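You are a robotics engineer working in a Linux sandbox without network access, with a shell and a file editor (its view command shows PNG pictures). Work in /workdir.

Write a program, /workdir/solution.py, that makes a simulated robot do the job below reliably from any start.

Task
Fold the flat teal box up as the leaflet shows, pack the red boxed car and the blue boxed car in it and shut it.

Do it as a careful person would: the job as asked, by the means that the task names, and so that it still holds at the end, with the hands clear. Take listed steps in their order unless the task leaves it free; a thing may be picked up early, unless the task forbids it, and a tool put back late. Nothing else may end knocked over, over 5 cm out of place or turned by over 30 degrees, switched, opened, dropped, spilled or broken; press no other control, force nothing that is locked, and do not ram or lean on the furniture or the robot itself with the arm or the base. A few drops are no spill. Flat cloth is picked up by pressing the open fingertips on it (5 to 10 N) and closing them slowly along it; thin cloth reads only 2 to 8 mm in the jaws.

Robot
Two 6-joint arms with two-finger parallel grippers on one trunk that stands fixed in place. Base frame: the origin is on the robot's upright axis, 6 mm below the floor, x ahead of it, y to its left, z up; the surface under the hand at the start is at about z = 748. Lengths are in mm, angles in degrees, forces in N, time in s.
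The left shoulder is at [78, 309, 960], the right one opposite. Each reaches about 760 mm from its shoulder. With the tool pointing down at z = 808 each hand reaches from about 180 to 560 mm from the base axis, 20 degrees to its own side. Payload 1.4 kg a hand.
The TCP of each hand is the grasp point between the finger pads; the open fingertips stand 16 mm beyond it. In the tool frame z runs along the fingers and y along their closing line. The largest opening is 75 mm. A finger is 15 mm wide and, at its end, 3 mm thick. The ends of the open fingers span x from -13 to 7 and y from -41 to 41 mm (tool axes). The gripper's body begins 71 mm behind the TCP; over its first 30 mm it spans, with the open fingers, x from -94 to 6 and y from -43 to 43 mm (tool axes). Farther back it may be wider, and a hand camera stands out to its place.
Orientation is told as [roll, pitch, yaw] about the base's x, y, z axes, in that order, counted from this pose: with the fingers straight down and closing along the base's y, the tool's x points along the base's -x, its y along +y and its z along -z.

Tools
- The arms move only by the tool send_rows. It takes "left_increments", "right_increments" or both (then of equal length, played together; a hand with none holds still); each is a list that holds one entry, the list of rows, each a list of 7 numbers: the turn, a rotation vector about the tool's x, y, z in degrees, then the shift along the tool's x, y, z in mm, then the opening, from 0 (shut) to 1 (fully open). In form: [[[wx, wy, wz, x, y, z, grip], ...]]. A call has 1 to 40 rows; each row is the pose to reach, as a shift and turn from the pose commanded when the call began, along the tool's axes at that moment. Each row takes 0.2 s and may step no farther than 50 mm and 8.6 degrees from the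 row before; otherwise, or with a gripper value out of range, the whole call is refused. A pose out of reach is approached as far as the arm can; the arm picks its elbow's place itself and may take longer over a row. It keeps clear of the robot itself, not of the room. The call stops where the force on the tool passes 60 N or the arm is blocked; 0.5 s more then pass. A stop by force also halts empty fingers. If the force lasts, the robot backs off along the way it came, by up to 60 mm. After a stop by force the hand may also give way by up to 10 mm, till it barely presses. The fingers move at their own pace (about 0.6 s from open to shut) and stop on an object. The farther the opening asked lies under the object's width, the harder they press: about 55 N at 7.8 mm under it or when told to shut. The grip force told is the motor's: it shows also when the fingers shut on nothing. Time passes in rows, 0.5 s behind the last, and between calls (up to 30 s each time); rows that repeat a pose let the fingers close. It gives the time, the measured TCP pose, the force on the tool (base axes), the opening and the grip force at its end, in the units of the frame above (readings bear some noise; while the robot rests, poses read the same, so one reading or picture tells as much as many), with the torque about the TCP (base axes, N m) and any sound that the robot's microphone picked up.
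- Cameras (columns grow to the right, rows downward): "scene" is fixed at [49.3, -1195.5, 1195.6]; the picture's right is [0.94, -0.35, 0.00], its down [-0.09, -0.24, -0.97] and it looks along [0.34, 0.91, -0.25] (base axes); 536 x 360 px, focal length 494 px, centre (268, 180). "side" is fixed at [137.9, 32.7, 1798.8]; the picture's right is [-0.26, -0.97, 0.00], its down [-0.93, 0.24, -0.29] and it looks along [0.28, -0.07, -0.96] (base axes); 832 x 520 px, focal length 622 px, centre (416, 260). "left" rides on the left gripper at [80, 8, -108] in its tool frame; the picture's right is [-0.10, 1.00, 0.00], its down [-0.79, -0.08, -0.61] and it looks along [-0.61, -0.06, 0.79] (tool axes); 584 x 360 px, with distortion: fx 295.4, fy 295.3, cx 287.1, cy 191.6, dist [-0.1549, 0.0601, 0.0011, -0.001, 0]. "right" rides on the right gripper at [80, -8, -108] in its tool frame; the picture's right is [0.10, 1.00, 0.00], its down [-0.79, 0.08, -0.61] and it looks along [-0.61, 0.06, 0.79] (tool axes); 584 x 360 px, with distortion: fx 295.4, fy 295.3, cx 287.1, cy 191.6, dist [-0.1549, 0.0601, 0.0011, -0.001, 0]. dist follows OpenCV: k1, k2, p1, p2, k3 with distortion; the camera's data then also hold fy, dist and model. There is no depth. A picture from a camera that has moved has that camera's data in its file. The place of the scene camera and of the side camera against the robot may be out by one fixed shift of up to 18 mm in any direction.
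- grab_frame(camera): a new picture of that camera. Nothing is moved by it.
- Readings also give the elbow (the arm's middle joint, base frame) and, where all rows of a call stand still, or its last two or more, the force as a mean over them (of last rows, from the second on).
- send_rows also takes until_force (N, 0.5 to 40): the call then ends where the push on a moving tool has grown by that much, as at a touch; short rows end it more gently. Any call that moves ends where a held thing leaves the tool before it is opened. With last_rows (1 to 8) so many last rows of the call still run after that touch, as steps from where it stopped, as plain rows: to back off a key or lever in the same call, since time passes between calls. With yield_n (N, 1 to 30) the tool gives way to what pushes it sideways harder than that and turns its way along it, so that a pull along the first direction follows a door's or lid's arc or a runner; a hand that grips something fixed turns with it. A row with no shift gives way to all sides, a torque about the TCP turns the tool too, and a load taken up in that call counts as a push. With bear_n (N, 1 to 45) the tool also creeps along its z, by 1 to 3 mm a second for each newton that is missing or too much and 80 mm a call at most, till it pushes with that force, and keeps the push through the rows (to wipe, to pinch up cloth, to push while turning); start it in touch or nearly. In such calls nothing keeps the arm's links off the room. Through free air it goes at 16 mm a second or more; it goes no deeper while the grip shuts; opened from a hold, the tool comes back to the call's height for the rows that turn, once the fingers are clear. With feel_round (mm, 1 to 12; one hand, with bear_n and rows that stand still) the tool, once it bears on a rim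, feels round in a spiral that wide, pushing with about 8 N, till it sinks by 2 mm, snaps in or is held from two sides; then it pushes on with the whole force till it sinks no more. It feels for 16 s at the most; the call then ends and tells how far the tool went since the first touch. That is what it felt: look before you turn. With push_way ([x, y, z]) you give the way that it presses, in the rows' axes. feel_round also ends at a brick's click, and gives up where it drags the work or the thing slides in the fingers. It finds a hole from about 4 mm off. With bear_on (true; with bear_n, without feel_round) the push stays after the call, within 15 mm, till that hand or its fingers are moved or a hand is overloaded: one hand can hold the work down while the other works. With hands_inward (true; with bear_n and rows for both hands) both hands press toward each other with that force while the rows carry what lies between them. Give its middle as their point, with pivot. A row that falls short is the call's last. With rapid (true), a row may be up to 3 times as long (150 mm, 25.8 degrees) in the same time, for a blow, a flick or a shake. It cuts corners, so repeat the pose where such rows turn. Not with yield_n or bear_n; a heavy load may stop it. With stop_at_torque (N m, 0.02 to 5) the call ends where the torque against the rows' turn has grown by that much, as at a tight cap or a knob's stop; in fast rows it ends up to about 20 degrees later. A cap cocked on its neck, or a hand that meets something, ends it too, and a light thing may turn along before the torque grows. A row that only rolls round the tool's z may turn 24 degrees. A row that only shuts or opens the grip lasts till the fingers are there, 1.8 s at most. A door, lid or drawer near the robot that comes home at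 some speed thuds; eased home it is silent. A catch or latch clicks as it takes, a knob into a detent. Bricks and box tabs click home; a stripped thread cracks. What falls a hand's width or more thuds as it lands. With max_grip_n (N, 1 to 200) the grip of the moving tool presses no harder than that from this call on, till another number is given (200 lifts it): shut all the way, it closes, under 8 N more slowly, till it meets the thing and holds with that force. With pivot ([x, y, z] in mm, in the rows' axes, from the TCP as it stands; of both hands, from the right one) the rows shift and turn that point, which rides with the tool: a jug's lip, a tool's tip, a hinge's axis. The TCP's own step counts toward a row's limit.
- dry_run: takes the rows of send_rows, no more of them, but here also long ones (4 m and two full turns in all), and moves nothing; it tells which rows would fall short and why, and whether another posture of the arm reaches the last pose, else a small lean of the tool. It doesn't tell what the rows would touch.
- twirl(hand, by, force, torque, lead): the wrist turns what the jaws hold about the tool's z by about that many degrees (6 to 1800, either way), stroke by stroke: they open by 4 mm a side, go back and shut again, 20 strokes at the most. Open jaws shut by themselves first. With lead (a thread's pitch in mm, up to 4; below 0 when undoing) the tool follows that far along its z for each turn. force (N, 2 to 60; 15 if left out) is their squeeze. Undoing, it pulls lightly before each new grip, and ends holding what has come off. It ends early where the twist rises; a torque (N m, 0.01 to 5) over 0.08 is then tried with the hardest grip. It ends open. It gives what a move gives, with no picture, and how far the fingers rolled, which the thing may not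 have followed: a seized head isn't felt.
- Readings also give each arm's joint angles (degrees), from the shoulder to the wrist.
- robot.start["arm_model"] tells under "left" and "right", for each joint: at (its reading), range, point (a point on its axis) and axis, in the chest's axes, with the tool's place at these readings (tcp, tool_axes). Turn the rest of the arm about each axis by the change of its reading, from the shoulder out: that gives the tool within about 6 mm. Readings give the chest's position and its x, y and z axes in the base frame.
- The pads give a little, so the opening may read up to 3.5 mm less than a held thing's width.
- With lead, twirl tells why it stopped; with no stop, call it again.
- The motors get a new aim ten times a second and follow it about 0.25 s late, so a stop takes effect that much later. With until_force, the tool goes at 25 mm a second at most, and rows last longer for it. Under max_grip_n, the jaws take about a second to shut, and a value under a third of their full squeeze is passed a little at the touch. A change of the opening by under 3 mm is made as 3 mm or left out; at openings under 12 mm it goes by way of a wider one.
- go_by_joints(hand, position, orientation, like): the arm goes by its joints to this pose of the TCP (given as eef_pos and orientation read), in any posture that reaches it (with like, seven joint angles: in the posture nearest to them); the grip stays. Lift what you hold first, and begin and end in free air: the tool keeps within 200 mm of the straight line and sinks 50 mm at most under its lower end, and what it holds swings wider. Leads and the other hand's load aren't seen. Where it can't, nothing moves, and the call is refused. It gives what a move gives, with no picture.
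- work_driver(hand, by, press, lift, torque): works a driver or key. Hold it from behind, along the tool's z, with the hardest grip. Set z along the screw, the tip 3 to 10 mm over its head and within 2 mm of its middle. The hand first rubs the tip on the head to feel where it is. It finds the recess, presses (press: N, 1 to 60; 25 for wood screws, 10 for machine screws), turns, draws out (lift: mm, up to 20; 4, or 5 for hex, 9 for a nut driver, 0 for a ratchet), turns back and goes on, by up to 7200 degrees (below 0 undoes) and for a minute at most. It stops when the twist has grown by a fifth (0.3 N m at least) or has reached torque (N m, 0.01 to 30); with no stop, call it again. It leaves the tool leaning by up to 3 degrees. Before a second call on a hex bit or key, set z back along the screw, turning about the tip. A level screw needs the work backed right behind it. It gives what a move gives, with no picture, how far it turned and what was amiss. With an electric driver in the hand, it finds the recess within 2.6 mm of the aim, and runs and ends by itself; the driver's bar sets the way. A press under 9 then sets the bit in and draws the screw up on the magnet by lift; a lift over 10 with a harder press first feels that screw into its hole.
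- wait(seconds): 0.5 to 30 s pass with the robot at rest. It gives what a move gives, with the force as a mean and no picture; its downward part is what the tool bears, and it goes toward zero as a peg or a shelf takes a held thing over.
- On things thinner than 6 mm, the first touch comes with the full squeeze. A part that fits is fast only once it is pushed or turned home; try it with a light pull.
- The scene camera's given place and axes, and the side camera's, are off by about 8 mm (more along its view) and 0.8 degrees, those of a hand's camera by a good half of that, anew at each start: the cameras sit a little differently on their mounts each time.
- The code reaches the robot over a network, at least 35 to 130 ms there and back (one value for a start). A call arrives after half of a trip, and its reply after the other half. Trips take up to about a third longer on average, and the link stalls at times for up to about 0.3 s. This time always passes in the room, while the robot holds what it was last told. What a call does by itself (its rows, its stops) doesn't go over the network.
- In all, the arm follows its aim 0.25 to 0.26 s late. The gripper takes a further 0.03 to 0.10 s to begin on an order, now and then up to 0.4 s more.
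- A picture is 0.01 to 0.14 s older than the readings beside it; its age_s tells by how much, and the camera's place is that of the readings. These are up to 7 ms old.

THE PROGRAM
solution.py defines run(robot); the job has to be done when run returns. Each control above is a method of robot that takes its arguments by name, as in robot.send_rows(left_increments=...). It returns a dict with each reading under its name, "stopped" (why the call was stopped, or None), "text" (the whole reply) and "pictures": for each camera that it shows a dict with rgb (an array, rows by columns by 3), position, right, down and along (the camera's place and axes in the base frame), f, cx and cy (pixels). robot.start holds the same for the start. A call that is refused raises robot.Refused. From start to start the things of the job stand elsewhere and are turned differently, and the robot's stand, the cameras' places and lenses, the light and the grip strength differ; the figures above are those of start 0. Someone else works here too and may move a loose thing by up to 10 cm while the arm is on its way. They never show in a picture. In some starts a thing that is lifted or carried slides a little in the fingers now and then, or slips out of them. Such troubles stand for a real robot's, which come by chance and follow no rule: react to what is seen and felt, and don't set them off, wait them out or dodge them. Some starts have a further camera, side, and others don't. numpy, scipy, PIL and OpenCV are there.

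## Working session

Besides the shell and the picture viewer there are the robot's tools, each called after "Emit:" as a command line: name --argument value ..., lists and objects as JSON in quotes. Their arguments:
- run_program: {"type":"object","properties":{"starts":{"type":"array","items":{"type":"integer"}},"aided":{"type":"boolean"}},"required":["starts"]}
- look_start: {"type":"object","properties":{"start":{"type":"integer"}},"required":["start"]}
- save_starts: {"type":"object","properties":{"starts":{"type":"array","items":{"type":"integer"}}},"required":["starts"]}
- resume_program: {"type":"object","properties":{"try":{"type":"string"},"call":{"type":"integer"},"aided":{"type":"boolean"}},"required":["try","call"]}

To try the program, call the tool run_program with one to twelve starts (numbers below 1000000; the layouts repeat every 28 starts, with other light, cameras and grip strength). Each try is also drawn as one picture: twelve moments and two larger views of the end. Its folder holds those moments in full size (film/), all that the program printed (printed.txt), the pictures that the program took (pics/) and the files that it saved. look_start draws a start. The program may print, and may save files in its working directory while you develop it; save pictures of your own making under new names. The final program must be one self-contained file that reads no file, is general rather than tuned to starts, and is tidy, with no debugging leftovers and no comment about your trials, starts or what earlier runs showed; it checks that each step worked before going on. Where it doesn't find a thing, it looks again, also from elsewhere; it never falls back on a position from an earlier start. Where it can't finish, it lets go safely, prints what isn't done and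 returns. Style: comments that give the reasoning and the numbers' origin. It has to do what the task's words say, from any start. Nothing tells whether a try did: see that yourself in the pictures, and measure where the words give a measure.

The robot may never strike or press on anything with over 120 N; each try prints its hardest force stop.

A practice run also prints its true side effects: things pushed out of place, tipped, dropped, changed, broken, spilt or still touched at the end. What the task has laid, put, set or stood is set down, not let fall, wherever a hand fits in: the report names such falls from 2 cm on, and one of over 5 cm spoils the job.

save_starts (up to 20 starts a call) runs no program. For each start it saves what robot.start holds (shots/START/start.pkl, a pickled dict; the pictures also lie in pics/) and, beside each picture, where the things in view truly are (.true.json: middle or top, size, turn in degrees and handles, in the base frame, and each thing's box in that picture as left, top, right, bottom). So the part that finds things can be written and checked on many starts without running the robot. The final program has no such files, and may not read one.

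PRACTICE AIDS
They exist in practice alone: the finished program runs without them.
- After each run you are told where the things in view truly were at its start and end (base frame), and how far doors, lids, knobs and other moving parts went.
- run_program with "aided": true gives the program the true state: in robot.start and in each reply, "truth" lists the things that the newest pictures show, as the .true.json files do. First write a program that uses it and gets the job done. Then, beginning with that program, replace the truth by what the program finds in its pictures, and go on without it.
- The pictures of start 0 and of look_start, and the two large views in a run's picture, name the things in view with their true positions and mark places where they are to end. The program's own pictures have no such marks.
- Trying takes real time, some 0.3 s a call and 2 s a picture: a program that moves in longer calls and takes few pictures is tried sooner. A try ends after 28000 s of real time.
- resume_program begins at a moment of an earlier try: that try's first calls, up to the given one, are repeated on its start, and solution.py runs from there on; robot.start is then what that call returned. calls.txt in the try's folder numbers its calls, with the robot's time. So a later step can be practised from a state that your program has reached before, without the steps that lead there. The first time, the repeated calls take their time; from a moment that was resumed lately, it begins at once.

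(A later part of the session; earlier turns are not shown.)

Emit:
run_program --starts '[1,2,3,4,5,7,8,9]' --aided true

```text
start 1: the program ran to its end; ended at 722 s after 354 calls; force stops 0; side effects: none; picture: runs/073_start1/film.png
truly, at the start (base frame, mm): flat teal box middle [365.0, 24.0, 739.0], turned -106.0 degrees; boxed car middle [324.0, 232.0, 750.0], turned -9.0 degrees; flat teal box inside top [367.0, 23.0, 740.0], turned -106.0 degrees; boxed car middle [481.0, -252.0, 751.0], turned -96.0 degrees; flat teal box left front ear middle [303.0, 143.0, 739.0], turned to -0.0 degrees (shut 90.0, open 0.0); flat teal box left side middle [392.0, 118.0, 739.0], turned to 0.0 degrees (shut 90.0, open 0.0); carburetor middle [314.0, -427.0, 750.0], turned -91.0 degrees; flat teal box front wall middle [278.0, 49.0, 739.0], turned to -0.0 degrees (shut 90.0, open 0.0); flat teal box wall top middle [254.0, 55.0, 739.0], turned to -0.0 degrees (shut 90.0, open 0.0); crank pulley middle [320.0, -347.0, 746.0], turned -91.0 degrees; flat teal box left back ear middle [479.0, 93.0, 739.0], turned to 0.0 degrees (shut 90.0, open 0.0); flat teal box inner wall middle [230.0, 62.0, 739.0], turned to 0.0 degrees (shut 90.0, open 0.0); finned valve cover middle [424.0, -428.0, 747.0], turned -91.0 degrees; square mast middle [424.0, 452.0, 823.0], turned -91.0 degrees; battery cover middle [283.0, 414.0, 750.0], turned -91.0 degrees; flat teal box back wall middle [452.0, -1.0, 739.0], turned to -0.0 degrees (shut 90.0, open 0.0)
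truly, at the end (base frame, mm): flat teal box middle [262.0, 304.0, 740.0], turned -167.0 degrees; boxed car middle [296.0, 300.0, 754.0], turned -76.0 degrees; flat teal box inside top [263.0, 303.0, 741.0], turned -167.0 degrees; boxed car middle [235.0, 287.0, 754.0], turned -77.0 degrees; flat teal box left lid wing middle [366.0, 176.0, 815.0], turned to 93.1 degrees (shut 90.0, open 0.0); flat teal box lid flap middle [309.0, 107.0, 855.0], turned to 69.5 degrees (shut 90.0, open 0.0); flat teal box lid middle [298.0, 152.0, 800.0], turned to 4.4 degrees (shut 90.0, open 0.0); flat teal box left back ear middle [329.0, 252.0, 761.0], turned to 90.2 degrees (shut 90.0, open 0.0); flat teal box left side middle [337.0, 322.0, 762.0], turned to 88.8 degrees (shut 90.0, open 0.0); flat teal box right lid wing middle [227.0, 143.0, 815.0], turned to 91.6 degrees (shut 90.0, open 0.0); flat teal box wall top middle [247.0, 368.0, 784.0], turned to 82.3 degrees (shut 90.0, open 0.0); flat teal box back wall middle [282.0, 219.0, 750.0], turned to 33.3 degrees (shut 90.0, open 0.0); flat teal box right back ear middle [226.0, 228.0, 761.0], turned to 90.8 degrees (shut 90.0, open 0.0); flat teal box left front ear middle [296.0, 380.0, 763.0], turned to 89.5 degrees (shut 90.0, open 0.0); flat teal box inner wall middle [248.0, 365.0, 764.0], turned to 96.6 degrees (shut 90.0, open 0.0); flat teal box front wall middle [246.0, 372.0, 763.0], turned to 89.4 degrees (shut 90.0, open 0.0)
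truly, parts that move: flat teal box left front ear turns from 90 (shut) to 0 (open) degrees: -0 at the start, -75 to 141.4 on the way, 89.5 at the end; flat teal box left side turns from 90 (shut) to 0 (open) degrees: 0 at the start, 0 to 159.8 on the way, 88.8 at the end; flat teal box front wall turns from 90 (shut) to 0 (open) degrees: -0 at the start, -0 to 90.7 on the way, 89.4 at the end; flat teal box wall top turns from 90 (shut) to 0 (open) degrees: -0 at the start, -0 to 84.6 on the way, 82.3 at the end; flat teal box left back ear turns from 90 (shut) to 0 (open) degrees: 0 at the start, -75 to 172 on the way, 90.2 at the end; flat teal box inner wall turns from 90 (shut) to 0 (open) degrees: 0 at the start, 0 to 119.2 on the way, 96.6 at the end; flat teal box back wall turns from 90 (shut) to 0 (open) degrees: -0 at the start, -1.7 to 90.6 on the way, 33.3 at the end; flat teal box right side turns from 90 (shut) to 0 (open) degrees: 0 at the start, 0 to 134.1 on the way, 88.8 at the end

start 2: the program ran to its end; ended at 70 s after 51 calls; force stops 0; side effects: none; picture: runs/073_start2/film.png
truly, at the start (base frame, mm): flat teal box middle [280.0, 84.0, 733.0], turned -74.0 degrees; boxed car middle [374.0, 375.0, 747.0], turned -167.0 degrees; flat teal box inside top [282.0, 84.0, 735.0], turned -74.0 degrees; boxed car middle [282.0, -123.0, 747.0], turned -169.0 degrees; flat teal box right side middle [307.0, -11.0, 733.0], turned to 0.0 degrees (shut 90.0, open 0.0); flat teal box right front ear middle [218.0, -36.0, 733.0], turned to -0.0 degrees (shut 90.0, open 0.0); flat teal box front wall middle [193.0, 59.0, 733.0], turned to -0.0 degrees (shut 90.0, open 0.0); flat teal box wall top middle [169.0, 52.0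, 733.0], turned to -0.0 degrees (shut 90.0, open 0.0); flat teal box right back ear middle [394.0, 14.0, 733.0], turned to 0.0 degrees (shut 90.0, open 0.0); flat teal box inner wall middle [145.0, 45.0, 733.0], turned to 0.0 degrees (shut 90.0, open 0.0); flat teal box back wall middle [368.0, 109.0, 733.0], turned to -0.0 degrees (shut 90.0, open 0.0); flat teal box left side middle [253.0, 178.0, 733.0], turned to 0.0 degrees (shut 90.0, open 0.0); flat teal box left front ear middle [164.0, 153.0, 733.0], turned to -0.0 degrees (shut 90.0, open 0.0); flat teal box left back ear middle [340.0, 203.0, 733.0], turned to 0.0 degrees (shut 90.0, open 0.0); flat teal box right lid wing middle [476.0, 48.0, 733.0], turned to 0.0 degrees (shut 90.0, open 0.0); flat teal box lid middle [450.0, 132.0, 733.0], turned to -0.0 degrees (shut 90.0, open 0.0)
truly, at the end (base frame, mm): flat teal box middle [280.0, 84.0, 733.0], turned -74.0 degrees; boxed car middle [374.0, 375.0, 747.0], turned -167.0 degrees; flat teal box inside top [282.0, 84.0, 735.0], turned -74.0 degrees; boxed car middle [186.0, -121.0, 747.0], turned -168.0 degrees; intake manifold middle [395.0, -277.0, 744.0], turned -86.0 degrees; flat teal box left back ear middle [340.0, 203.0, 733.0], turned to 0.0 degrees (shut 90.0, open 0.0); carburetor middle [287.0, -365.0, 744.0], turned -86.0 degrees; flat teal box left side middle [253.0, 178.0, 733.0], turned to 0.0 degrees (shut 90.0, open 0.0); finned valve cover middle [396.0, -357.0, 741.0], turned -86.0 degrees; flat teal box left lid wing middle [428.0, 218.0, 733.0], turned to 0.0 degrees (shut 90.0, open 0.0); flat teal box back wall middle [368.0, 109.0, 733.0], turned to -0.0 degrees (shut 90.0, open 0.0); flat teal box left front ear middle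 [164.0, 153.0, 733.0], turned to -0.0 degrees (shut 90.0, open 0.0); flat teal box lid middle [450.0, 132.0, 733.0], turned to -0.0 degrees (shut 90.0, open 0.0); square mast middle [313.0, 519.0, 813.0], turned -86.0 degrees; battery cover middle [177.0, 469.0, 744.0], turned -86.0 degrees; flat teal box front wall middle [193.0, 59.0, 733.0], turned to -0.0 degrees (shut 90.0, open 0.0)
truly, parts that move: flat teal box right side turns from 90 (shut) to 0 (open) degrees: 0 at the start, 0 to 0 on the way, 0 at the end; flat teal box right front ear turns from 90 (shut) to 0 (open) degrees: -0 at the start, -0 to -0 on the way, -0 at the end; flat teal box front wall turns from 90 (shut) to 0 (open) degrees: -0 at the start, -0 to -0 on the way, -0 at the end; flat teal box wall top turns from 90 (shut) to 0 (open) degrees: -0 at the start, -0 to -0 on the way, -0 at the end; flat teal box right back ear turns from 90 (shut) to 0 (open) degrees: 0 at the start, 0 to 0 on the way, 0 at the end; flat teal box inner wall turns from 90 (shut) to 0 (open) degrees: 0 at the start, 0 to 0 on the way, 0 at the end; flat teal box back wall turns from 90 (shut) to 0 (open) degrees: -0 at the start, -0 to -0 on the way, -0 at the end; flat teal box left side turns from 90 (shut) to 0 (open) degrees: 0 at the start, 0 to 0 on the way, 0 at the end
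FAILED 1

start 3: the program ran to its end; ended at 720 s after 355 calls; force stops 0; side effects: none; picture: runs/073_start3/film.png
truly, at the start (base frame, mm): flat teal box middle [362.0, 52.0, 741.0], turned -73.0 degrees; boxed car middle [386.0, 266.0, 755.0], turned -136.0 degrees; flat teal box inside top [364.0, 53.0, 743.0], turned -73.0 degrees; boxed car middle [335.0, -150.0, 755.0], turned 76.0 degrees; flat teal box right front ear middle [302.0, -68.0, 741.0], turned to -0.0 degrees (shut 90.0, open 0.0); flat teal box wall top middle [252.0, 19.0, 741.0], turned to -0.0 degrees (shut 90.0, open 0.0); flat teal box inner wall middle [228.0, 11.0, 741.0], turned to 0.0 degrees (shut 90.0, open 0.0); flat teal box front wall middle [275.0, 26.0, 741.0], turned to -0.0 degrees (shut 90.0, open 0.0); flat teal box left side middle [334.0, 146.0, 741.0], turned to 0.0 degrees (shut 90.0, open 0.0); flat teal box right side middle [391.0, -42.0, 741.0], turned to 0.0 degrees (shut 90.0, open 0.0); flat teal box left back ear middle [420.0, 172.0, 741.0], turned to 0.0 degrees (shut 90.0, open 0.0); battery cover middle [287.0, 392.0, 752.0], turned -92.0 degrees; flat teal box left front ear middle [245.0, 119.0, 741.0], turned to -0.0 degrees (shut 90.0, open 0.0); square mast middle [429.0, 426.0, 820.0], turned -92.0 degrees; flat teal box left lid wing middle [508.0, 189.0, 741.0], turned to 0.0 degrees (shut 90.0, open 0.0); flat teal box back wall middle [449.0, 79.0, 741.0], turned to -0.0 degrees (shut 90.0, open 0.0)
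truly, at the end (base frame, mm): flat teal box middle [293.0, 170.0, 741.0], turned -158.0 degrees; boxed car middle [323.0, 183.0, 758.0], turned 112.0 degrees; flat teal box inside top [294.0, 168.0, 743.0], turned -158.0 degrees; boxed car middle [267.0, 159.0, 758.0], turned 112.0 degrees; flat teal box wall top middle [268.0, 231.0, 785.0], turned to 83.7 degrees (shut 90.0, open 0.0); flat teal box left front ear middle [314.0, 250.0, 763.0], turned to 89.5 degrees (shut 90.0, open 0.0); flat teal box inner wall middle [270.0, 227.0, 764.0], turned to 95.3 degrees (shut 90.0, open 0.0); flat teal box front wall middle [267.0, 234.0, 763.0], turned to 89.3 degrees (shut 90.0, open 0.0); flat teal box left side middle [365.0, 199.0, 763.0], turned to 88.9 degrees (shut 90.0, open 0.0); flat teal box right front ear middle [222.0, 212.0, 763.0], turned to 89.5 degrees (shut 90.0, open 0.0); flat teal box left back ear middle [367.0, 129.0, 763.0], turned to 90.1 degrees (shut 90.0, open 0.0); square mast middle [429.0, 426.0, 820.0], turned -92.0 degrees; battery cover middle [287.0, 392.0, 752.0], turned -92.0 degrees; flat teal box right side middle [222.0, 141.0, 763.0], turned to 88.8 degrees (shut 90.0, open 0.0); intake manifold middle [414.0, -374.0, 751.0], turned -92.0 degrees; flat teal box left lid wing middle [414.0, 63.0, 822.0], turned to 92.6 degrees (shut 90.0, open 0.0)
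truly, parts that move: flat teal box right front ear turns from 90 (shut) to 0 (open) degrees: -0 at the start, -0 to 144.6 on the way, 89.5 at the end; flat teal box wall top turns from 90 (shut) to 0 (open) degrees: -0 at the start, -0 to 98.7 on the way, 83.7 at the end; flat teal box inner wall turns from 90 (shut) to 0 (open) degrees: 0 at the start, 0 to 121.2 on the way, 95.3 at the end; flat teal box front wall turns from 90 (shut) to 0 (open) degrees: -0 at the start, -0 to 90.7 on the way, 89.3 at the end; flat teal box left side turns from 90 (shut) to 0 (open) degrees: 0 at the start, 0 to 152.3 on the way, 88.9 at the end; flat teal box right side turns from 90 (shut) to 0 (open) degrees: 0 at the start, 0 to 126.5 on the way, 88.8 at the end; flat teal box left back ear turns from 90 (shut) to 0 (open) degrees: 0 at the start, -48.2 to 172 on the way, 90.1 at the end; flat teal box left front ear turns from 90 (shut) to 0 (open) degrees: -0 at the start, -48.2 to 148.3 on the way, 89.5 at the end

start 4: the program ran to its end; ended at 250 s after 160 calls; force stops 0; side effects: none; picture: runs/073_start4/film.png
truly, at the start (base frame, mm): flat teal box middle [339.0, 36.0, 736.0], turned -61.0 degrees; boxed car middle [287.0, 291.0, 749.0], turned -170.0 degrees; flat teal box inside top [340.0, 36.0, 738.0], turned -61.0 degrees; boxed car middle [424.0, -173.0, 749.0], turned -78.0 degrees; finned valve cover middle [395.0, -417.0, 744.0], turned -89.0 degrees; flat teal box left back ear middle [371.0, 165.0, 736.0], turned to 0.0 degrees (shut 90.0, open 0.0); carburetor middle [285.0, -419.0, 748.0], turned -89.0 degrees; flat teal box left side middle [292.0, 122.0, 736.0], turned to 0.0 degrees (shut 90.0, open 0.0);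 flat teal box left lid wing middle [454.0, 199.0, 736.0], turned to 0.0 degrees (shut 90.0, open 0.0); flat teal box back wall middle [419.0, 79.0, 736.0], turned to -0.0 degrees (shut 90.0, open 0.0); intake manifold middle [398.0, -337.0, 746.0], turned -89.0 degrees; model engine leaflet middle [576.0, -544.0, 868.0], turned -89.0 degrees; crank pulley middle [288.0, -339.0, 743.0], turned -89.0 degrees; flat teal box lid middle [494.0, 120.0, 736.0], turned to -0.0 degrees (shut 90.0, open 0.0); flat teal box left front ear middle [210.0, 77.0, 736.0], turned to -0.0 degrees (shut 90.0, open 0.0); square mast middle [364.0, 463.0, 820.0], turned -89.0 degrees
truly, at the end (base frame, mm): flat teal box middle [351.0, 9.0, 736.0], turned -89.0 degrees; boxed car middle [287.0, 291.0, 749.0], turned -170.0 degrees; flat teal box inside top [353.0, 9.0, 738.0], turned -89.0 degrees; boxed car middle [270.0, -251.0, 750.0], turned -90.0 degrees; crank pulley middle [288.0, -339.0, 743.0], turned -89.0 degrees; intake manifold middle [398.0, -337.0, 746.0], turned -89.0 degrees; square mast middle [364.0, 463.0, 820.0], turned -89.0 degrees; carburetor middle [285.0, -419.0, 748.0], turned -89.0 degrees; finned valve cover middle [395.0, -417.0, 744.0], turned -89.0 degrees; flat teal box right side middle [353.0, -77.0, 756.0], turned to 64.8 degrees (shut 90.0, open 0.0); flat teal box left side middle [349.0, 107.0, 736.0], turned to 0.0 degrees (shut 90.0, open 0.0); battery cover middle [224.0, 420.0, 748.0], turned -89.0 degrees; flat teal box right front ear middle [260.0, -79.0, 756.0], turned to 0.0 degrees (shut 90.0, open 0.0); flat teal box left front ear middle [256.0, 105.0, 736.0], turned to 0.1 degrees (shut 90.0, open 0.0); flat teal box left back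 ear middle [439.0, 109.0, 737.0], turned to 0.4 degrees (shut 90.0, open 0.0); flat teal box right back ear middle [443.0, -74.0, 756.0], turned to 0.1 degrees (shut 90.0, open 0.0)
truly, parts that move: flat teal box left back ear turns from 90 (shut) to 0 (open) degrees: 0 at the start, 0 to 0.4 on the way, 0.4 at the end; flat teal box left side turns from 90 (shut) to 0 (open) degrees: 0 at the start, 0 to 0 on the way, 0 at the end; flat teal box left lid wing turns from 90 (shut) to 0 (open) degrees: 0 at the start, 0 to 0 on the way, 0 at the end; flat teal box back wall turns from 90 (shut) to 0 (open) degrees: -0 at the start, -0 to 0.1 on the way, -0 at the end; flat teal box lid turns from 90 (shut) to 0 (open) degrees: -0 at the start, -0 to -0 on the way, -0 at the end; flat teal box left front ear turns from 90 (shut) to 0 (open) degrees: -0 at the start, -0 to 0.1 on the way, 0.1 at the end; flat teal box right front ear turns from 90 (shut) to 0 (open) degrees: -0 at the start, -0 to -0 on the way, 0 at the end; flat teal box front wall turns from 90 (shut) to 0 (open) degrees: -0 at the start, -0 to 0.1 on the way, 0.1 at the end
FAILED 1

start 5: the program ran to its end; ended at 1860 s after 783 calls; force stops 0; side effects: none; picture: runs/073_start5/film.png
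truly, at the start (base frame, mm): flat teal box middle [419.0, -65.0, 744.0], turned -105.0 degrees; boxed car middle [456.0, 181.0, 756.0], turned -36.0 degrees; flat teal box inside top [420.0, -66.0, 746.0], turned -105.0 degrees; boxed car middle [394.0, -236.0, 756.0], turned -73.0 degrees; block battery middle [300.0, 436.0, 753.0], turned -88.0 degrees; knurled top nut middle [288.0, 511.0, 754.0], turned -178.0 degrees; battery cover middle [303.0, 356.0, 756.0], turned -88.0 degrees; square mast middle [442.0, 400.0, 828.0], turned -88.0 degrees; white lamp pod middle [282.0, 600.0, 755.0], turned -88.0 degrees; start tree base middle [431.0, 570.0, 763.0], turned -88.0 degrees; flat teal box right front ear middle [304.0, -137.0, 744.0], turned to -0.0 degrees (shut 90.0, open 0.0); flat teal box right side middle [394.0, -160.0, 744.0], turned to 0.0 degrees (shut 90.0, open 0.0); flat teal box front wall middle [331.0, -42.0, 744.0], turned to -0.0 degrees (shut 90.0, open 0.0); flat teal box wall top middle [307.0, -36.0, 744.0], turned to -0.0 degrees (shut 90.0, open 0.0); flat teal box inner wall middle [283.0, -30.0, 744.0], turned to 0.0 degrees (shut 90.0, open 0.0); flat teal box right back ear middle [481.0, -183.0, 744.0], turned to 0.0 degrees (shut 90.0, open 0.0)
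truly, at the end (base frame, mm): flat teal box middle [331.0, 56.0, 744.0], turned -154.0 degrees; boxed car middle [486.0, 211.0, 756.0], turned 1.0 degrees; flat teal box inside top [332.0, 55.0, 746.0], turned -154.0 degrees; boxed car middle [249.0, -253.0, 756.0], turned 90.0 degrees; battery cover middle [303.0, 356.0, 756.0], turned -88.0 degrees; flat teal box wall top middle [302.0, 116.0, 788.0], turned to 77.3 degrees (shut 90.0, open 0.0); flat teal box left front ear middle [347.0, 137.0, 767.0], turned to 89.5 degrees (shut 90.0, open 0.0); square mast middle [442.0, 400.0, 828.0], turned -88.0 degrees; flat teal box front wall middle [301.0, 119.0, 766.0], turned to 89.5 degrees (shut 90.0, open 0.0); flat teal box right lid wing middle [345.0, -136.0, 760.0], turned to 90.1 degrees (shut 90.0, open 0.0); flat teal box inner wall middle [304.0, 112.0, 768.0], turned to 101.5 degrees (shut 90.0, open 0.0); crank pulley middle [377.0, -402.0, 751.0], turned -88.0 degrees; flat teal box right front ear middle [257.0, 93.0, 767.0], turned to 89.5 degrees (shut 90.0, open 0.0); block battery middle [300.0, 436.0, 753.0], turned -88.0 degrees; flat teal box lid flap middle [444.0, -175.0, 745.0], turned to 0.6 degrees (shut 90.0, open 0.0); flat teal box left side middle [400.0, 90.0, 766.0], turned to 88.5 degrees (shut 90.0, open 0.0)
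truly, parts that move: flat teal box right front ear turns from 90 (shut) to 0 (open) degrees: -0 at the start, -0 to 145.2 on the way, 89.5 at the end; flat teal box right side turns from 90 (shut) to 0 (open) degrees: 0 at the start, 0 to 115.8 on the way, 88.5 at the end; flat teal box front wall turns from 90 (shut) to 0 (open) degrees: -0 at the start, -0.1 to 90.7 on the way, 89.5 at the end; flat teal box wall top turns from 90 (shut) to 0 (open) degrees: -0 at the start, -0 to 85.5 on the way, 77.3 at the end; flat teal box inner wall turns from 90 (shut) to 0 (open) degrees: 0 at the start, 0 to 119 on the way, 101.5 at the end; flat teal box right back ear turns from 90 (shut) to 0 (open) degrees: 0 at the start, -0.2 to 172 on the way, 90.3 at the end; flat teal box left front ear turns from 90 (shut) to 0 (open) degrees: -0 at the start, -48 to 153.1 on the way, 89.5 at the end; flat teal box left side turns from 90 (shut) to 0 (open) degrees: 0 at the start, 0 to 152.3 on the way, 88.5 at the end
FAILED 6

start 7: the program ran to its end; ended at 1165 s after 524 calls; force stops 0; side effects: none; picture: runs/073_start7/film.png
truly, at the start (base frame, mm): flat teal box middle [393.0, -36.0, 733.0], turned -126.0 degrees; boxed car middle [394.0, 193.0, 745.0], turned 61.0 degrees; flat teal box inside top [395.0, -37.0, 734.0], turned -126.0 degrees; boxed car middle [303.0, -206.0, 745.0], turned 164.0 degrees; flat teal box wall top middle [300.0, 32.0, 733.0], turned to -0.0 degrees (shut 90.0, open 0.0); flat teal box inner wall middle [280.0, 46.0, 733.0], turned to 0.0 degrees (shut 90.0, open 0.0); flat teal box right back ear middle [408.0, -168.0, 733.0], turned to 0.0 degrees (shut 90.0, open 0.0); flat teal box front wall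 middle [320.0, 17.0, 733.0], turned to -0.0 degrees (shut 90.0, open 0.0); flat teal box right side middle [335.0, -116.0, 733.0], turned to 0.0 degrees (shut 90.0, open 0.0); flat teal box left front ear middle [376.0, 98.0, 733.0], turned to -0.0 degrees (shut 90.0, open 0.0); flat teal box left side middle [451.0, 43.0, 733.0], turned to 0.0 degrees (shut 90.0, open 0.0); flat teal box back wall middle [467.0, -90.0, 733.0], turned to -0.0 degrees (shut 90.0, open 0.0); flat teal box right lid wing middle [486.0, -213.0, 733.0], turned to 0.0 degrees (shut 90.0, open 0.0); flat teal box right front ear middle [261.0, -61.0, 733.0], turned to -0.0 degrees (shut 90.0, open 0.0); flat teal box lid middle [536.0, -140.0, 733.0], turned to -0.0 degrees (shut 90.0, open 0.0); flat teal box left back ear middle [524.0, -10.0, 733.0], turned to 0.0 degrees (shut 90.0, open 0.0)
truly, at the end (base frame, mm): flat teal box middle [264.0, 165.0, 733.0], turned -156.0 degrees; boxed car middle [295.0, 172.0, 748.0], turned -66.0 degrees; flat teal box inside top [265.0, 164.0, 734.0], turned -156.0 degrees; boxed car middle [239.0, 148.0, 748.0], turned -67.0 degrees; flat teal box wall top middle [238.0, 226.0, 776.0], turned to 82.4 degrees (shut 90.0, open 0.0); flat teal box left front ear middle [283.0, 246.0, 755.0], turned to 89.5 degrees (shut 90.0, open 0.0); flat teal box inner wall middle [239.0, 222.0, 755.0], turned to 96.5 degrees (shut 90.0, open 0.0); flat teal box left side middle [335.0, 196.0, 754.0], turned to 88.9 degrees (shut 90.0, open 0.0); flat teal box front wall middle [236.0, 229.0, 754.0], turned to 89.4 degrees (shut 90.0, open 0.0); battery cover middle [341.0, 369.0, 745.0], turned -96.0 degrees; flat teal box right front ear middle [192.0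, 206.0, 755.0], turned to 89.5 degrees (shut 90.0, open 0.0); flat teal box left back ear middle [338.0, 127.0, 755.0], turned to 90.5 degrees (shut 90.0, open 0.0); crank pulley middle [317.0, -392.0, 740.0], turned -96.0 degrees; square mast middle [484.0, 395.0, 824.0], turned -96.0 degrees; flat teal box right side middle [194.0, 134.0, 754.0], turned to 88.8 degrees (shut 90.0, open 0.0); flat teal box left lid wing middle [388.0, 60.0, 812.0], turned to 92.1 degrees (shut 90.0, open 0.0)
truly, parts that move: flat teal box wall top turns from 90 (shut) to 0 (open) degrees: -0 at the start, -0.2 to 85.6 on the way, 82.4 at the end; flat teal box inner wall turns from 90 (shut) to 0 (open) degrees: 0 at the start, -0.1 to 119 on the way, 96.5 at the end; flat teal box right back ear turns from 90 (shut) to 0 (open) degrees: 0 at the start, -0.8 to 172 on the way, 90.5 at the end; flat teal box front wall turns from 90 (shut) to 0 (open) degrees: -0 at the start, -0 to 90.7 on the way, 89.4 at the end; flat teal box right side turns from 90 (shut) to 0 (open) degrees: 0 at the start, 0 to 134.4 on the way, 88.8 at the end; flat teal box left front ear turns from 90 (shut) to 0 (open) degrees: -0 at the start, -74.1 to 148 on the way, 89.5 at the end; flat teal box left side turns from 90 (shut) to 0 (open) degrees: 0 at the start, 0 to 159.7 on the way, 88.9 at the end; flat teal box back wall turns from 90 (shut) to 0 (open) degrees: -0 at the start, -2.6 to 90.7 on the way, 35.8 at the end

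start 8: the program ran to its end; ended at 779 s after 399 calls; force stops 0; side effects: none; picture: runs/073_start8/film.png
truly, at the start (base frame, mm): flat teal box middle [438.0, 54.0, 739.0], turned -74.0 degrees; boxed car middle [377.0, 239.0, 753.0], turned 134.0 degrees; flat teal box inside top [440.0, 55.0, 741.0], turned -74.0 degrees; boxed car middle [518.0, -223.0, 753.0], turned -34.0 degrees; carburetor middle [352.0, -401.0, 750.0], turned -95.0 degrees; crank pulley middle [364.0, -321.0, 747.0], turned -95.0 degrees; flat teal box left front ear middle [322.0, 123.0, 739.0], turned to -0.0 degrees (shut 90.0, open 0.0); finned valve cover middle [462.0, -410.0, 747.0], turned -95.0 degrees; flat teal box left side middle [411.0, 148.0, 739.0], turned to 0.0 degrees (shut 90.0, open 0.0); flat teal box wall top middle [327.0, 22.0, 739.0], turned to -0.0 degrees (shut 90.0, open 0.0); flat teal box inner wall middle [304.0, 15.0, 739.0], turned to 0.0 degrees (shut 90.0, open 0.0); flat teal box front wall middle [351.0, 29.0, 739.0], turned to -0.0 degrees (shut 90.0, open 0.0); intake manifold middle [473.0, -330.0, 750.0], turned -95.0 degrees; flat teal box left back ear middle [498.0, 173.0, 739.0], turned to 0.0 degrees (shut 90.0, open 0.0); flat teal box right front ear middle [376.0, -66.0, 739.0], turned to -0.0 degrees (shut 90.0, open 0.0); flat teal box back wall middle [526.0, 79.0, 739.0], turned to -0.0 degrees (shut 90.0, open 0.0)
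truly, at the end (base frame, mm): flat teal box middle [312.0, 44.0, 816.0], turned -156.0 degrees; boxed car middle [367.0, 81.0, 753.0], turned 112.0 degrees; flat teal box inside top [314.0, 43.0, 816.0], turned -156.0 degrees; boxed car middle [291.0, 37.0, 753.0], turned 112.0 degrees; flat teal box right front ear middle [304.0, 113.0, 866.0], turned to 89.5 degrees (shut 90.0, open 0.0); flat teal box wall top middle [325.0, 122.0, 817.0], turned to 82.9 degrees (shut 90.0, open 0.0); flat teal box front wall middle [303.0, 117.0, 816.0], turned to 89.4 degrees (shut 90.0, open 0.0); flat teal box inner wall middle [307.0, 110.0, 816.0], turned to 96.1 degrees (shut 90.0, open 0.0); flat teal box right side middle [330.0, 53.0, 893.0], turned to 88.8 degrees (shut 90.0, open 0.0); crank pulley middle [364.0, -321.0, 747.0], turned -95.0 degrees; flat teal box left front ear middle [306.0, 114.0, 766.0], turned to 89.5 degrees (shut 90.0, open 0.0); carburetor middle [352.0, -401.0, 750.0], turned -95.0 degrees; flat teal box right lid wing middle [442.0, -60.0, 889.0], turned to 90.3 degrees (shut 90.0, open 0.0); flat teal box lid middle [433.0, -72.0, 817.0], turned to -0.3 degrees (shut 90.0, open 0.0); intake manifold middle [473.0, -330.0, 750.0], turned -95.0 degrees; flat teal box right back ear middle [358.0, -8.0, 869.0], turned to 88.1 degrees (shut 90.0, open 0.0)
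truly, parts that move: flat teal box left front ear turns from 90 (shut) to 0 (open) degrees: -0 at the start, -50.9 to 145.8 on the way, 89.5 at the end; flat teal box left side turns from 90 (shut) to 0 (open) degrees: 0 at the start, 0 to 153.1 on the way, 88.8 at the end; flat teal box wall top turns from 90 (shut) to 0 (open) degrees: -0 at the start, -0 to 86 on the way, 82.9 at the end; flat teal box inner wall turns from 90 (shut) to 0 (open) degrees: 0 at the start, 0 to 121.7 on the way, 96.1 at the end; flat teal box front wall turns from 90 (shut) to 0 (open) degrees: -0 at the start, -0 to 90.7 on the way, 89.4 at the end; flat teal box left back ear turns from 90 (shut) to 0 (open) degrees: 0 at the start, -50.8 to 171.4 on the way, 89 at the end; flat teal box right front ear turns from 90 (shut) to 0 (open) degrees: -0 at the start, -0.4 to 149.3 on the way, 89.5 at the end; flat teal box back wall turns from 90 (shut) to 0 (open) degrees: -0 at the start, -1.6 to 89.8 on the way, 36.1 at the end
FAILED 10

start 9: the program ran to its end; ended at 702 s after 363 calls; force stops 0; side effects: none; picture: runs/073_start9/film.png
truly, at the start (base frame, mm): flat teal box middle [420.0, 21.0, 739.0], turned -75.0 degrees; boxed car middle [446.0, 237.0, 752.0], turned 171.0 degrees; flat teal box inside top [421.0, 22.0, 741.0], turned -75.0 degrees; boxed car middle [377.0, -180.0, 752.0], turned 25.0 degrees; flat teal box left side middle [394.0, 116.0, 739.0], turned to 0.0 degrees (shut 90.0, open 0.0); flat teal box left front ear middle [305.0, 92.0, 739.0], turned to -0.0 degrees (shut 90.0, open 0.0); flat teal box left back ear middle [481.0, 139.0, 739.0], turned to 0.0 degrees (shut 90.0, open 0.0); carburetor middle [377.0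, -442.0, 751.0], turned -87.0 degrees; square mast middle [419.0, 443.0, 830.0], turned -87.0 degrees; battery cover middle [281.0, 394.0, 752.0], turned -87.0 degrees; crank pulley middle [377.0, -361.0, 747.0], turned -87.0 degrees; flat teal box front wall middle [332.0, -2.0, 739.0], turned to -0.0 degrees (shut 90.0, open 0.0); flat teal box wall top middle [308.0, -9.0, 739.0], turned to -0.0 degrees (shut 90.0, open 0.0); flat teal box inner wall middle [284.0, -15.0, 739.0], turned to 0.0 degrees (shut 90.0, open 0.0); flat teal box back wall middle [508.0, 45.0, 739.0], turned to -0.0 degrees (shut 90.0, open 0.0); flat teal box left lid wing middle [570.0, 153.0, 739.0], turned to 0.0 degrees (shut 90.0, open 0.0)
truly, at the end (base frame, mm): flat teal box middle [339.0, 55.0, 739.0], turned -158.0 degrees; boxed car middle [367.0, 60.0, 755.0], turned 112.0 degrees; flat teal box inside top [340.0, 53.0, 741.0], turned -158.0 degrees; boxed car middle [260.0, -251.0, 752.0], turned 88.0 degrees; flat teal box lid flap middle [419.0, -141.0, 851.0], turned to 57.8 degrees (shut 90.0, open 0.0); flat teal box right lid wing middle [330.0, -113.0, 814.0], turned to 91.8 degrees (shut 90.0, open 0.0); crank pulley middle [377.0, -361.0, 747.0], turned -87.0 degrees; square mast middle [419.0, 443.0, 830.0], turned -87.0 degrees; flat teal box wall top middle [315.0, 116.0, 783.0], turned to 82.6 degrees (shut 90.0, open 0.0); flat teal box left front ear middle [361.0, 134.0, 762.0], turned to 89.5 degrees (shut 90.0, open 0.0); battery cover middle [281.0, 394.0, 752.0], turned -87.0 degrees; flat teal box front wall middle [313.0, 119.0, 761.0], turned to 89.4 degrees (shut 90.0, open 0.0); flat teal box inner wall middle [316.0, 112.0, 762.0], turned to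 96.4 degrees (shut 90.0, open 0.0); flat teal box lid middle [399.0, -92.0, 799.0], turned to -0.2 degrees (shut 90.0, open 0.0); carburetor middle [377.0, -442.0, 751.0], turned -87.0 degrees; flat teal box right front ear middle [269.0, 97.0, 762.0], turned to 89.5 degrees (shut 90.0, open 0.0)
truly, parts that move: flat teal box left side turns from 90 (shut) to 0 (open) degrees: 0 at the start, 0 to 148.9 on the way, 88.9 at the end; flat teal box left front ear turns from 90 (shut) to 0 (open) degrees: -0 at the start, -36.3 to 146.5 on the way, 89.5 at the end; flat teal box left back ear turns from 90 (shut) to 0 (open) degrees: 0 at the start, -36.3 to 172 on the way, 90.4 at the end; flat teal box front wall turns from 90 (shut) to 0 (open) degrees: -0 at the start, -0 to 90.7 on the way, 89.4 at the end; flat teal box wall top turns from 90 (shut) to 0 (open) degrees: -0 at the start, -0 to 85 on the way, 82.6 at the end; flat teal box inner wall turns from 90 (shut) to 0 (open) degrees: 0 at the start, 0 to 118.8 on the way, 96.4 at the end; flat teal box back wall turns from 90 (shut) to 0 (open) degrees: -0 at the start, -0.6 to 87 on the way, 33.7 at the end; flat teal box left lid wing turns from 90 (shut) to 0 (open) degrees: 0 at the start, 0 to 172 on the way, 91.4 at the end
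FAILED 9
```

```bash
cd /workdir; for s in 1 2 3 4 5 7 8 9; do echo "== $s"; grep -E "TROUBLE|NOTE|SAVED" runs/073_start$s/dev.txt | grep -v "short by 0.0" | awk '/SAVED/{printf "%s@%s ", $4,$1; next}{print substr($0,1,210)}'; echo; done
```

```text
== 1
1@19 2@74 3@111 4@127 184 357s NOTE ['heard: click, click']
5@186 6@211 7@276 8@291 9@303 10@316 
== 2
1@19 21 38s TROUBLE a car is out of reach lay_out:1649 put_aside:1214 pick_car:1162 grasp:1156 <280 84 733 16 0> 
32 52s TROUBLE a car is out of reach lay_out:1649 put_aside:1214 pick_car:1162 grasp:1156  
43 63s TROUBLE a car is out of reach lay_out:1649 put_aside:1214 pick_car:1162 grasp:1156  

== 3
1@19 2@74 3@111 4@127 178 343s NOTE ['heard: click, click']
5@187 6@212 7@277 8@292 9@304 10@317 
== 4
1@19 86 156s TROUBLE the red car is not in sight lay_out:1661 put_aside:1210 seek_car:1002  
119 200s TROUBLE the red car is not in sight lay_out:1649 put_aside:1210 seek_car:1002  
152 243s TROUBLE the red car is not in sight lay_out:1649 put_aside:1210 seek_car:1002  

== 5
1@19 2@82 3@127 4@143 201 394s NOTE ['heard: click, click']
5@203 6@228 421 947s TROUBLE the left wing does not stay up fold_wings:1698  
598 1395s TROUBLE the left wing does not stay up fold_wings:1698  
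775 1847s TROUBLE the left wing does not stay up fold_wings:1698  

== 7
1@19 2@202 3@259 4@275 335 752s NOTE ['heard: click, click']
5@337 6@362 7@444 8@459 9@473 10@486 
== 8
1@19 2@82 91 181s TROUBLE the left wall is out of reach fold_sides:1667 raise_side_wall:1310  
3@131 4@147 205 386s NOTE ['heard: click, click']
5@207 6@232 7@297 8@312 9@324 10@337 339 668s TROUBLE the box does not look as it should shut:1621 lower_lid:1590 hover:980 look:943 <313 43 818 -13 89> 
365 722s TROUBLE the box is not in sight find_box:963  
391 772s TROUBLE the box is not in sight find_box:963  

== 9
1@19 2@82 3@119 4@135 193 366s NOTE ['heard: click, click']
5@195 6@220 272 542s NOTE ['stopped in row 9 (right hand): the held thing left the tool; the commanded pose is now the measured one']
7@294 8@309 9@321 325 650s TROUBLE the fingers did not get down beside the blue car pack_blue:1716 pack:1227 pick_car:1173  
340 671s TROUBLE the fingers did not get down beside the blue car pack_blue:1716 pack:1227 pick_car:1173  
355 692s TROUBLE the fingers did not get down beside the blue car pack_blue:1716 pack:1227 pick_car:1173  
```

```bash
cd /workdir && for s in 1 3 7 8; do echo "== $s"; sed -n '/SAVED 9/,$p' runs/073_start$s/dev.txt | sed 's/WT90.\{1,8\} IW90.\{1,8\}//' | cut -c1-170 | head -15; done
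```

```text
== 1
303 619s SAVED 9
306 623s car blue [ 253.5 -252.   736.9] 90 score 0.87 err [-1.3 -0.4  0. ]
308 629s gripped blue [270.   0.  -0.] [ 259.3 -189.3   10. ] 34.1 g5  
311 639s set blue [-0.5  0.9  7.3] [  7.7 -26.9  14.7] 34.1 g6  
315 643s car blue [300.1  43.8 739.9] 115 score 0.88 err [-1.9  3.2  1. ]
316 647s SAVED 10
318 649s look l 0.93/174 [-0.4 -1.6 -0.1 -0.5] BW?36/36~1.8
321 653s look r 0.96/415 [ 0.3 -1.4 -0.6 -0.1] 
325 665s up [ 52.4  -3.9 147.6] 71.9 g0 <324 62 739 -66 1> BW91 LID8
326 667s slid 50 [59.5 -1.3 92.5] 71.9 g0 <325 63 739 -65 0> LID10
327 669s 34 [47.9  0.3 84.6] 71.9 g0 <325 65 739 -65 0> LID22
329 673s arc [24.4  0.  66.6] [25.5 -2.8 58.5] 71.9 g0 <289 133 739 -64 0> BW62 LID9
330 674s shove 2.2 lag -6.3 [24.4  0.  66.6] [25.1 -3.6 59.5] 71.9 g0 <289 134 739 -64 0> 
331 676s backed [ 0.4 -0.   0.9] [24.7 -3.6 58.4] 55.0 g0 <286 141 739 -64 0> BW58
334 679s 68 67 4.0 [-66.1   0.   81.8] rear [73.2 -4.1 27.9] [-66.9   1.8  81.8] 0.0 g36  
== 3
304 618s SAVED 9
307 622s car blue [ 253.5 -252.   739.7] 90 score 0.96 err [ 0.9  0.7 -0.1]
309 628s gripped blue [270.   0.  -0.] [ 260.7 -189.2    8.6] 33.5 g9  
312 637s set blue [-1.   0.8  3.2] [  6.2 -27.6  11.3] 33.5 g8  
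316 642s car blue [298.   46.3 742.7] 112 score 0.90 err [-1.3  4.  -1.6]
317 645s SAVED 10
319 648s look l 0.95/179 [-1.6 -3.4  0.1 -0.1] BW?38/37~1.8
322 651s look r 0.95/370 [ 1.  -2.2 -0.8  0.3] 
326 664s up [ 54.   -1.9 145.5] 71.8 g0 <332 58 741 -67 0> BW91 LID7
327 666s slid 50 [60.  -1.9 92.5] 71.8 g0  
328 667s 34 [47.8 -0.6 83.3] 71.8 g0 <332 58 741 -66 0> LID23
330 672s arc [24.4  0.  66.6] [27.1 -1.5 61. ] 71.8 g0 <304 115 741 -65 0> BW66 LID10
331 672s shove 2.2 lag -4.9 [24.4  0.  66.6] [26.7 -2.5 60.4] 71.8 g0  
332 674s backed [ 0.4 -0.   0.9] [27.3 -4.  58. ] 54.6 g0 <301 122 741 -66 0> BW63
335 677s 68 65 4.0 [-66.5   0.   82.5] rear [75.4 -4.  28.2] [-66.4   1.6  82.8] 0.0 g46  
== 7
473 1061s SAVED 9
476 1066s car blue [ 250.  -250.   731.6] 90 score 0.99 err [-0.1  0.7 -0.3]
478 1071s gripped blue [270.   0.  -0.] [ 252.9 -196.     7.3] 37.3 g12  
481 1081s set blue [1.3 0.1 4.7] [  8.  -24.7  11.2] 37.3 g13  
485 1085s car blue [302.2  42.5 734.6] 112 score 0.93 err [-1.6 -0.1 -1.8]
486 1089s SAVED 10
488 1092s look l 0.96/182 [ 0.6 -2.  -0.1  0.3] BW?36/36~1.8
491 1095s look r 0.85/321 [-0.7 -2.3  0.1  0.6] 
495 1108s up [ 55.2  -2.6 144.3] 71.8 g0 <321 63 733 -65 0> BW91 LID7
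496 1110s slid 48 [61.2 -1.7 90.8] 71.8 g0  LID9
497 1112s 34 [52.  -0.  77.2] 71.8 g0 <316 67 733 -65 0> LID16
499 1116s arc [26.3  0.  65.9] [30.8 -2.1 56.1] 72.1 g0 <275 147 733 -64 0> BW58 LID4
500 1117s shove 2.2 lag -7.9 [26.3  0.  65.9] [28.9 -2.3 56.3] 72.1 g0 <274 148 733 -64 0> 
501 1118s backed [ 0.4 -0.   0.9] [29.1 -4.4 52.9] 52.9 g0 <272 153 733 -65 0> BW55
504 1122s 68 68 4.0 [-65.9   0.   81.5] rear [75.8 -4.6 24. ] [-68.2  -0.5  81.3] 0.0 g39  
== 8
324 639s SAVED 9
327 643s car blue [ 253.5 -250.5  739.7] 90 score 0.84 err [0.8 3.1 0.6]
329 649s gripped blue [270.   0.  -0.] [ 260.2 -192.9    7.5] 33.1 g9 <281 35 816 -62 89> RBE88
332 658s set blue [-0.1 -0.7  3. ] [  8.8 -30.6  10. ] 32.8 g7 <327 78 831 126 110> BW35
336 662s car blue [299.2  42.7 742.7] 115 score 0.91 err [-0.6  3.1  1.6]
337 666s SAVED 10
339 668s look l 0.23/54 [ 58.2  41.5 -79.1 -56.4] BW?61/36~2.6 RS83/89~0.9
339 668s TROUBLE the box does not look as it should shut:1621 lower_lid:1590 hover:980 look:943 <313 43 818 -13 89> 
347 678s let go <312 44 816 -66 89> IW96
349 681s look l 0.50/112 [ 80.5  93.1 -77.   27.8] BW?70/36~3.0 FL?68/69~3.0 LBE?84/89~3.0 LW?74/90~3.0 RBE?0/88~2.8 RW?90/90~3.0
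352 688s look r 0.11/24 [-21.3  86.7 -77.   -2.8] BW?76/36~3.0 FL?16/69~3.0 LBE?88/89~3.0 LW?90/90~3.0 RBE?84/88~3.0 RW?96/90~3.0
355 695s look l 0.30/76 [ 17.4 -50.2 -77.   18.6] BW?74/36~1.1 FL?38/69~2.9 LBE?54/89~2.7 LW?18/90~3.0 RBE?90/88~3.0 RW?90/90~3.0
358 704s look r 0.08/20 [ 16.6  38.7 -77.   26.7] BW?61/36~1.3 FL?8/69~3.0 LBE?20/89~2.5 LW?22/90~3.0 RBE?92/88~3.0 RW?3/90~2.3
361 711s look l 0.22/60 [  8.2  60.3 -77.  -12.2] BW?30/36~2.0 FL?78/69~2.8 LBE?86/89~3.0 LW?90/90~2.9 RBE?32/88~2.7 RW?92/90~3.0
364 718s look r 0.26/107 [-24.2  49.7 -77.1   8.3] BW?33/36~1.2 FL?71/69~1.6 LBE?0/89~3.0 LW?108/90~3.0 RBE?-40/88~2.9 RW?46/90~1.3
```

```bash
cd /workdir && cat > d.sh <<'EOF'
#!/bin/bash
# d.sh RUN_START FROM TO : log lines by call number
awk -v a=$2 -v b=$3 '$1>=a && $1<=b' runs/${1/_/_start}/dev.txt | sed -E 's/WT90\S+ //; s/IW90\S+//; s/\[ +/[/g; s/ +\]/]/g; s/ +/ /g; s/ [0-9]+s / /' | cut -c1-${4:-150}
EOF
chmod +x d.sh; ./d.sh 073_8 305 329; echo; ./d.sh 073_9 321 326; echo; ./d.sh 073_4 19 21;./d.sh 073_4 56 86; echo; ./d.sh 073_2 19 33; for s in 1 3 7 9; do grep -E "car red|red " runs/073_start$s/dev.txt | tail -4| cut -c1-150; done
```

```text
305 up [55.4 -2.6 122.9] 0.0 g40 <318 57 740 -67 0> BW90 LID10
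306 rest BW38 LID1
311 look l 0.98/153 [1.1 -1.1 0.8 -0.2] BW?40/37~2.7
312 SAVED 8
314 car red [490. 213.5 739.7] 0 score 0.95 err [-4.6 1.2 -0.4]
316 gripped red [180. 0. -0.] [-76. 209. 10.2] 31.3 g13 <318 57 739 -67 0> WT83
319 set red [4. 5.5 9.1] [-7.6 36.3 15.3] 31.0 g8 <279 33 813 -58 76> 
323 car red [357.4 76.2 742.7] 115 score 0.92 err [-2.4 -1.8 0.6]
324 SAVED 9
327 car blue [253.5 -250.5 739.7] 90 score 0.84 err [0.8 3.1 0.6]
329 gripped blue [270. 0. -0.] [260.2 -192.9 7.5] 33.1 g9 <281 35 816 -62 89> RBE88

321 SAVED 9
324 car blue [251.5 -250.5 739.7] 90 score 0.95 err [0.3 1.5 0.6]
325 TROUBLE the fingers did not get down beside the blue car pack_blue:1716 pack:1227 pick_car:1173 

19 misfits [0.7 0.7 0.7 0.8 1.7 1.3 0.9 1. 0.3 0.2 0.3 0.4 3.5]
19 anchor [-15.4 -2.8 0.6] -0.9
19 car red [271. 291.5 736.6] 178 score 0.31 err [-4.8 2.5 -11.6]
19 car blue [408.5 -176.5 736.6] 102 score 0.49 err [3.3 0.6 1.4]
19 SAVED 1
21 car blue [407. -174.5 736.6] 102 score 0.95 err [1.8 2.6 1.4]
57 pinched [1.1 -83. 16.9] 2.3 g52 <338 36 737 28 0> 
58 carried [0.4 -77.8 17.2] 2.3 g52 <351 9 736 1 0> RS65
63 look r 0.64/199 [-0. -0.6 -0.8 0.9]
66 car red [400. 180. 736.6] 0 score 0.00 err [124.2 -109. -9.1]
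68 car red [272. 289.5 736.6] 12 score 0.45 err [-3.8 0.5 3.4]
70 car red [293. 317. 736.6] 105 score 0.33 err [17.2 28. -84.1]
72 car red [293. 317. 736.6] 105 score 0.33 err [17.2 28. -84.1]
74 car red [293. 317. 736.6] 105 score 0.33 err [17.2 28. -84.1]
77 car red [471.5 -416. 736.6] 132 score 0.13 err [221.5 -163.4 43.4]
79 car red [241. -221.5 736.6] 5 score 0.19 err [-9. 31.1 -84.1]
81 car red [238. -286.5 736.6] 8 score 0.17 err [-12. -33.9 -81.6]
83 car red [238. -286.5 736.6] 8 score 0.17 err [-12. -33.9 -81.6]
85 car red [238. -286.5 736.6] 8 score 0.17 err [-12. -33.9 -81.6]
86 TROUBLE the red car is not in sight lay_out:1661 put_aside:1210 seek_car:1002 

19 misfits [1.3 1.1 0.7 0.8 1. 0.8 0.6 0.6 0.6 0.3 0.4 3.6]
19 anchor [-4. -1.7 -1.3] -0.5
19 car red [373.5 375.5 731.7] 10 score 0.52 err [0.9 3. -2.5]
19 car blue [276.5 -125. 731.7] 10 score 0.64 err [0.4 -0.3 -0.5]
19 SAVED 1
21 car blue [213. -123. 731.7] 10 score 0.47 err [7.9 -1. -1.5]
21 TROUBLE a car is out of reach lay_out:1649 put_aside:1214 pick_car:1162 grasp:1156 <280 84 733 16 0> 
29 let go 
31 look l 0.98/197 [-0.7 -0.3 -0.1 0.1]
32 TROUBLE a car is out of reach lay_out:1649 put_aside:1214 pick_car:1162 grasp:1156 
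293 597s car red [493.5 216.5 736.9] 0 score 0.91 err [-0.7  1.3  0. ]
295 603s gripped red [180.   0.  -0.] [-78.4 212.1   7.4] 33.2 g10 <327 62 739 -64 0> BW36 WT82
298 612s set red [ 1.3 -1.8  4.4] [-1.7 30.4 10.9] 33.2 g10  
302 616s car red [357.7  63.7 739.9] 115 score 0.89 err [1.3 0.  0. ]
294 596s car red [492.  215.  739.7] 0 score 0.92 err [-0.1  0.5 -0.1]
296 602s gripped red [180.   0.  -0.] [-76.7 212.2   8.8] 33.5 g11 <333 57 741 -66 0> WT84
299 611s set red [ 1.7 -0.8  6.4] [-2.6 31.1 12.9] 33.5 g12  
303 615s car red [354.3  68.6 742.7] 115 score 0.88 err [ 0.1 -0.7  0.9]
463 1039s car red [505.5 255.  731.6] 162 score 0.98 err [-3.   0.9 -0.8]
465 1045s gripped red [162.   0.   0.] [-110.1  237.6    7.4] 37.5 g13 <322 60 733 -65 0> WT82
468 1054s set red [0.8 0.  5.7] [-3.7 30.7 12.1] 37.5 g13  
472 1058s car red [357.3  67.3 734.6] 112 score 0.84 err [-0.8  0.4 -1.8]
311 622s car red [495.  218.5 739.7] 0 score 0.86 err [ 8.4  6.4 -0.4]
313 628s gripped red [180.   0.  -0.] [-81.5 212.4   8.1] 32.9 g5 <339 55 739 -68 0> BW34 LID-0 WT83
316 636s set red [-2.  -1.7 11.3] [-2.9 27.4 17.7] 32.9 g5  
320 640s car red [351.9  63.2 742.7] 115 score 0.86 err [1.5 1.6 1.6]
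```

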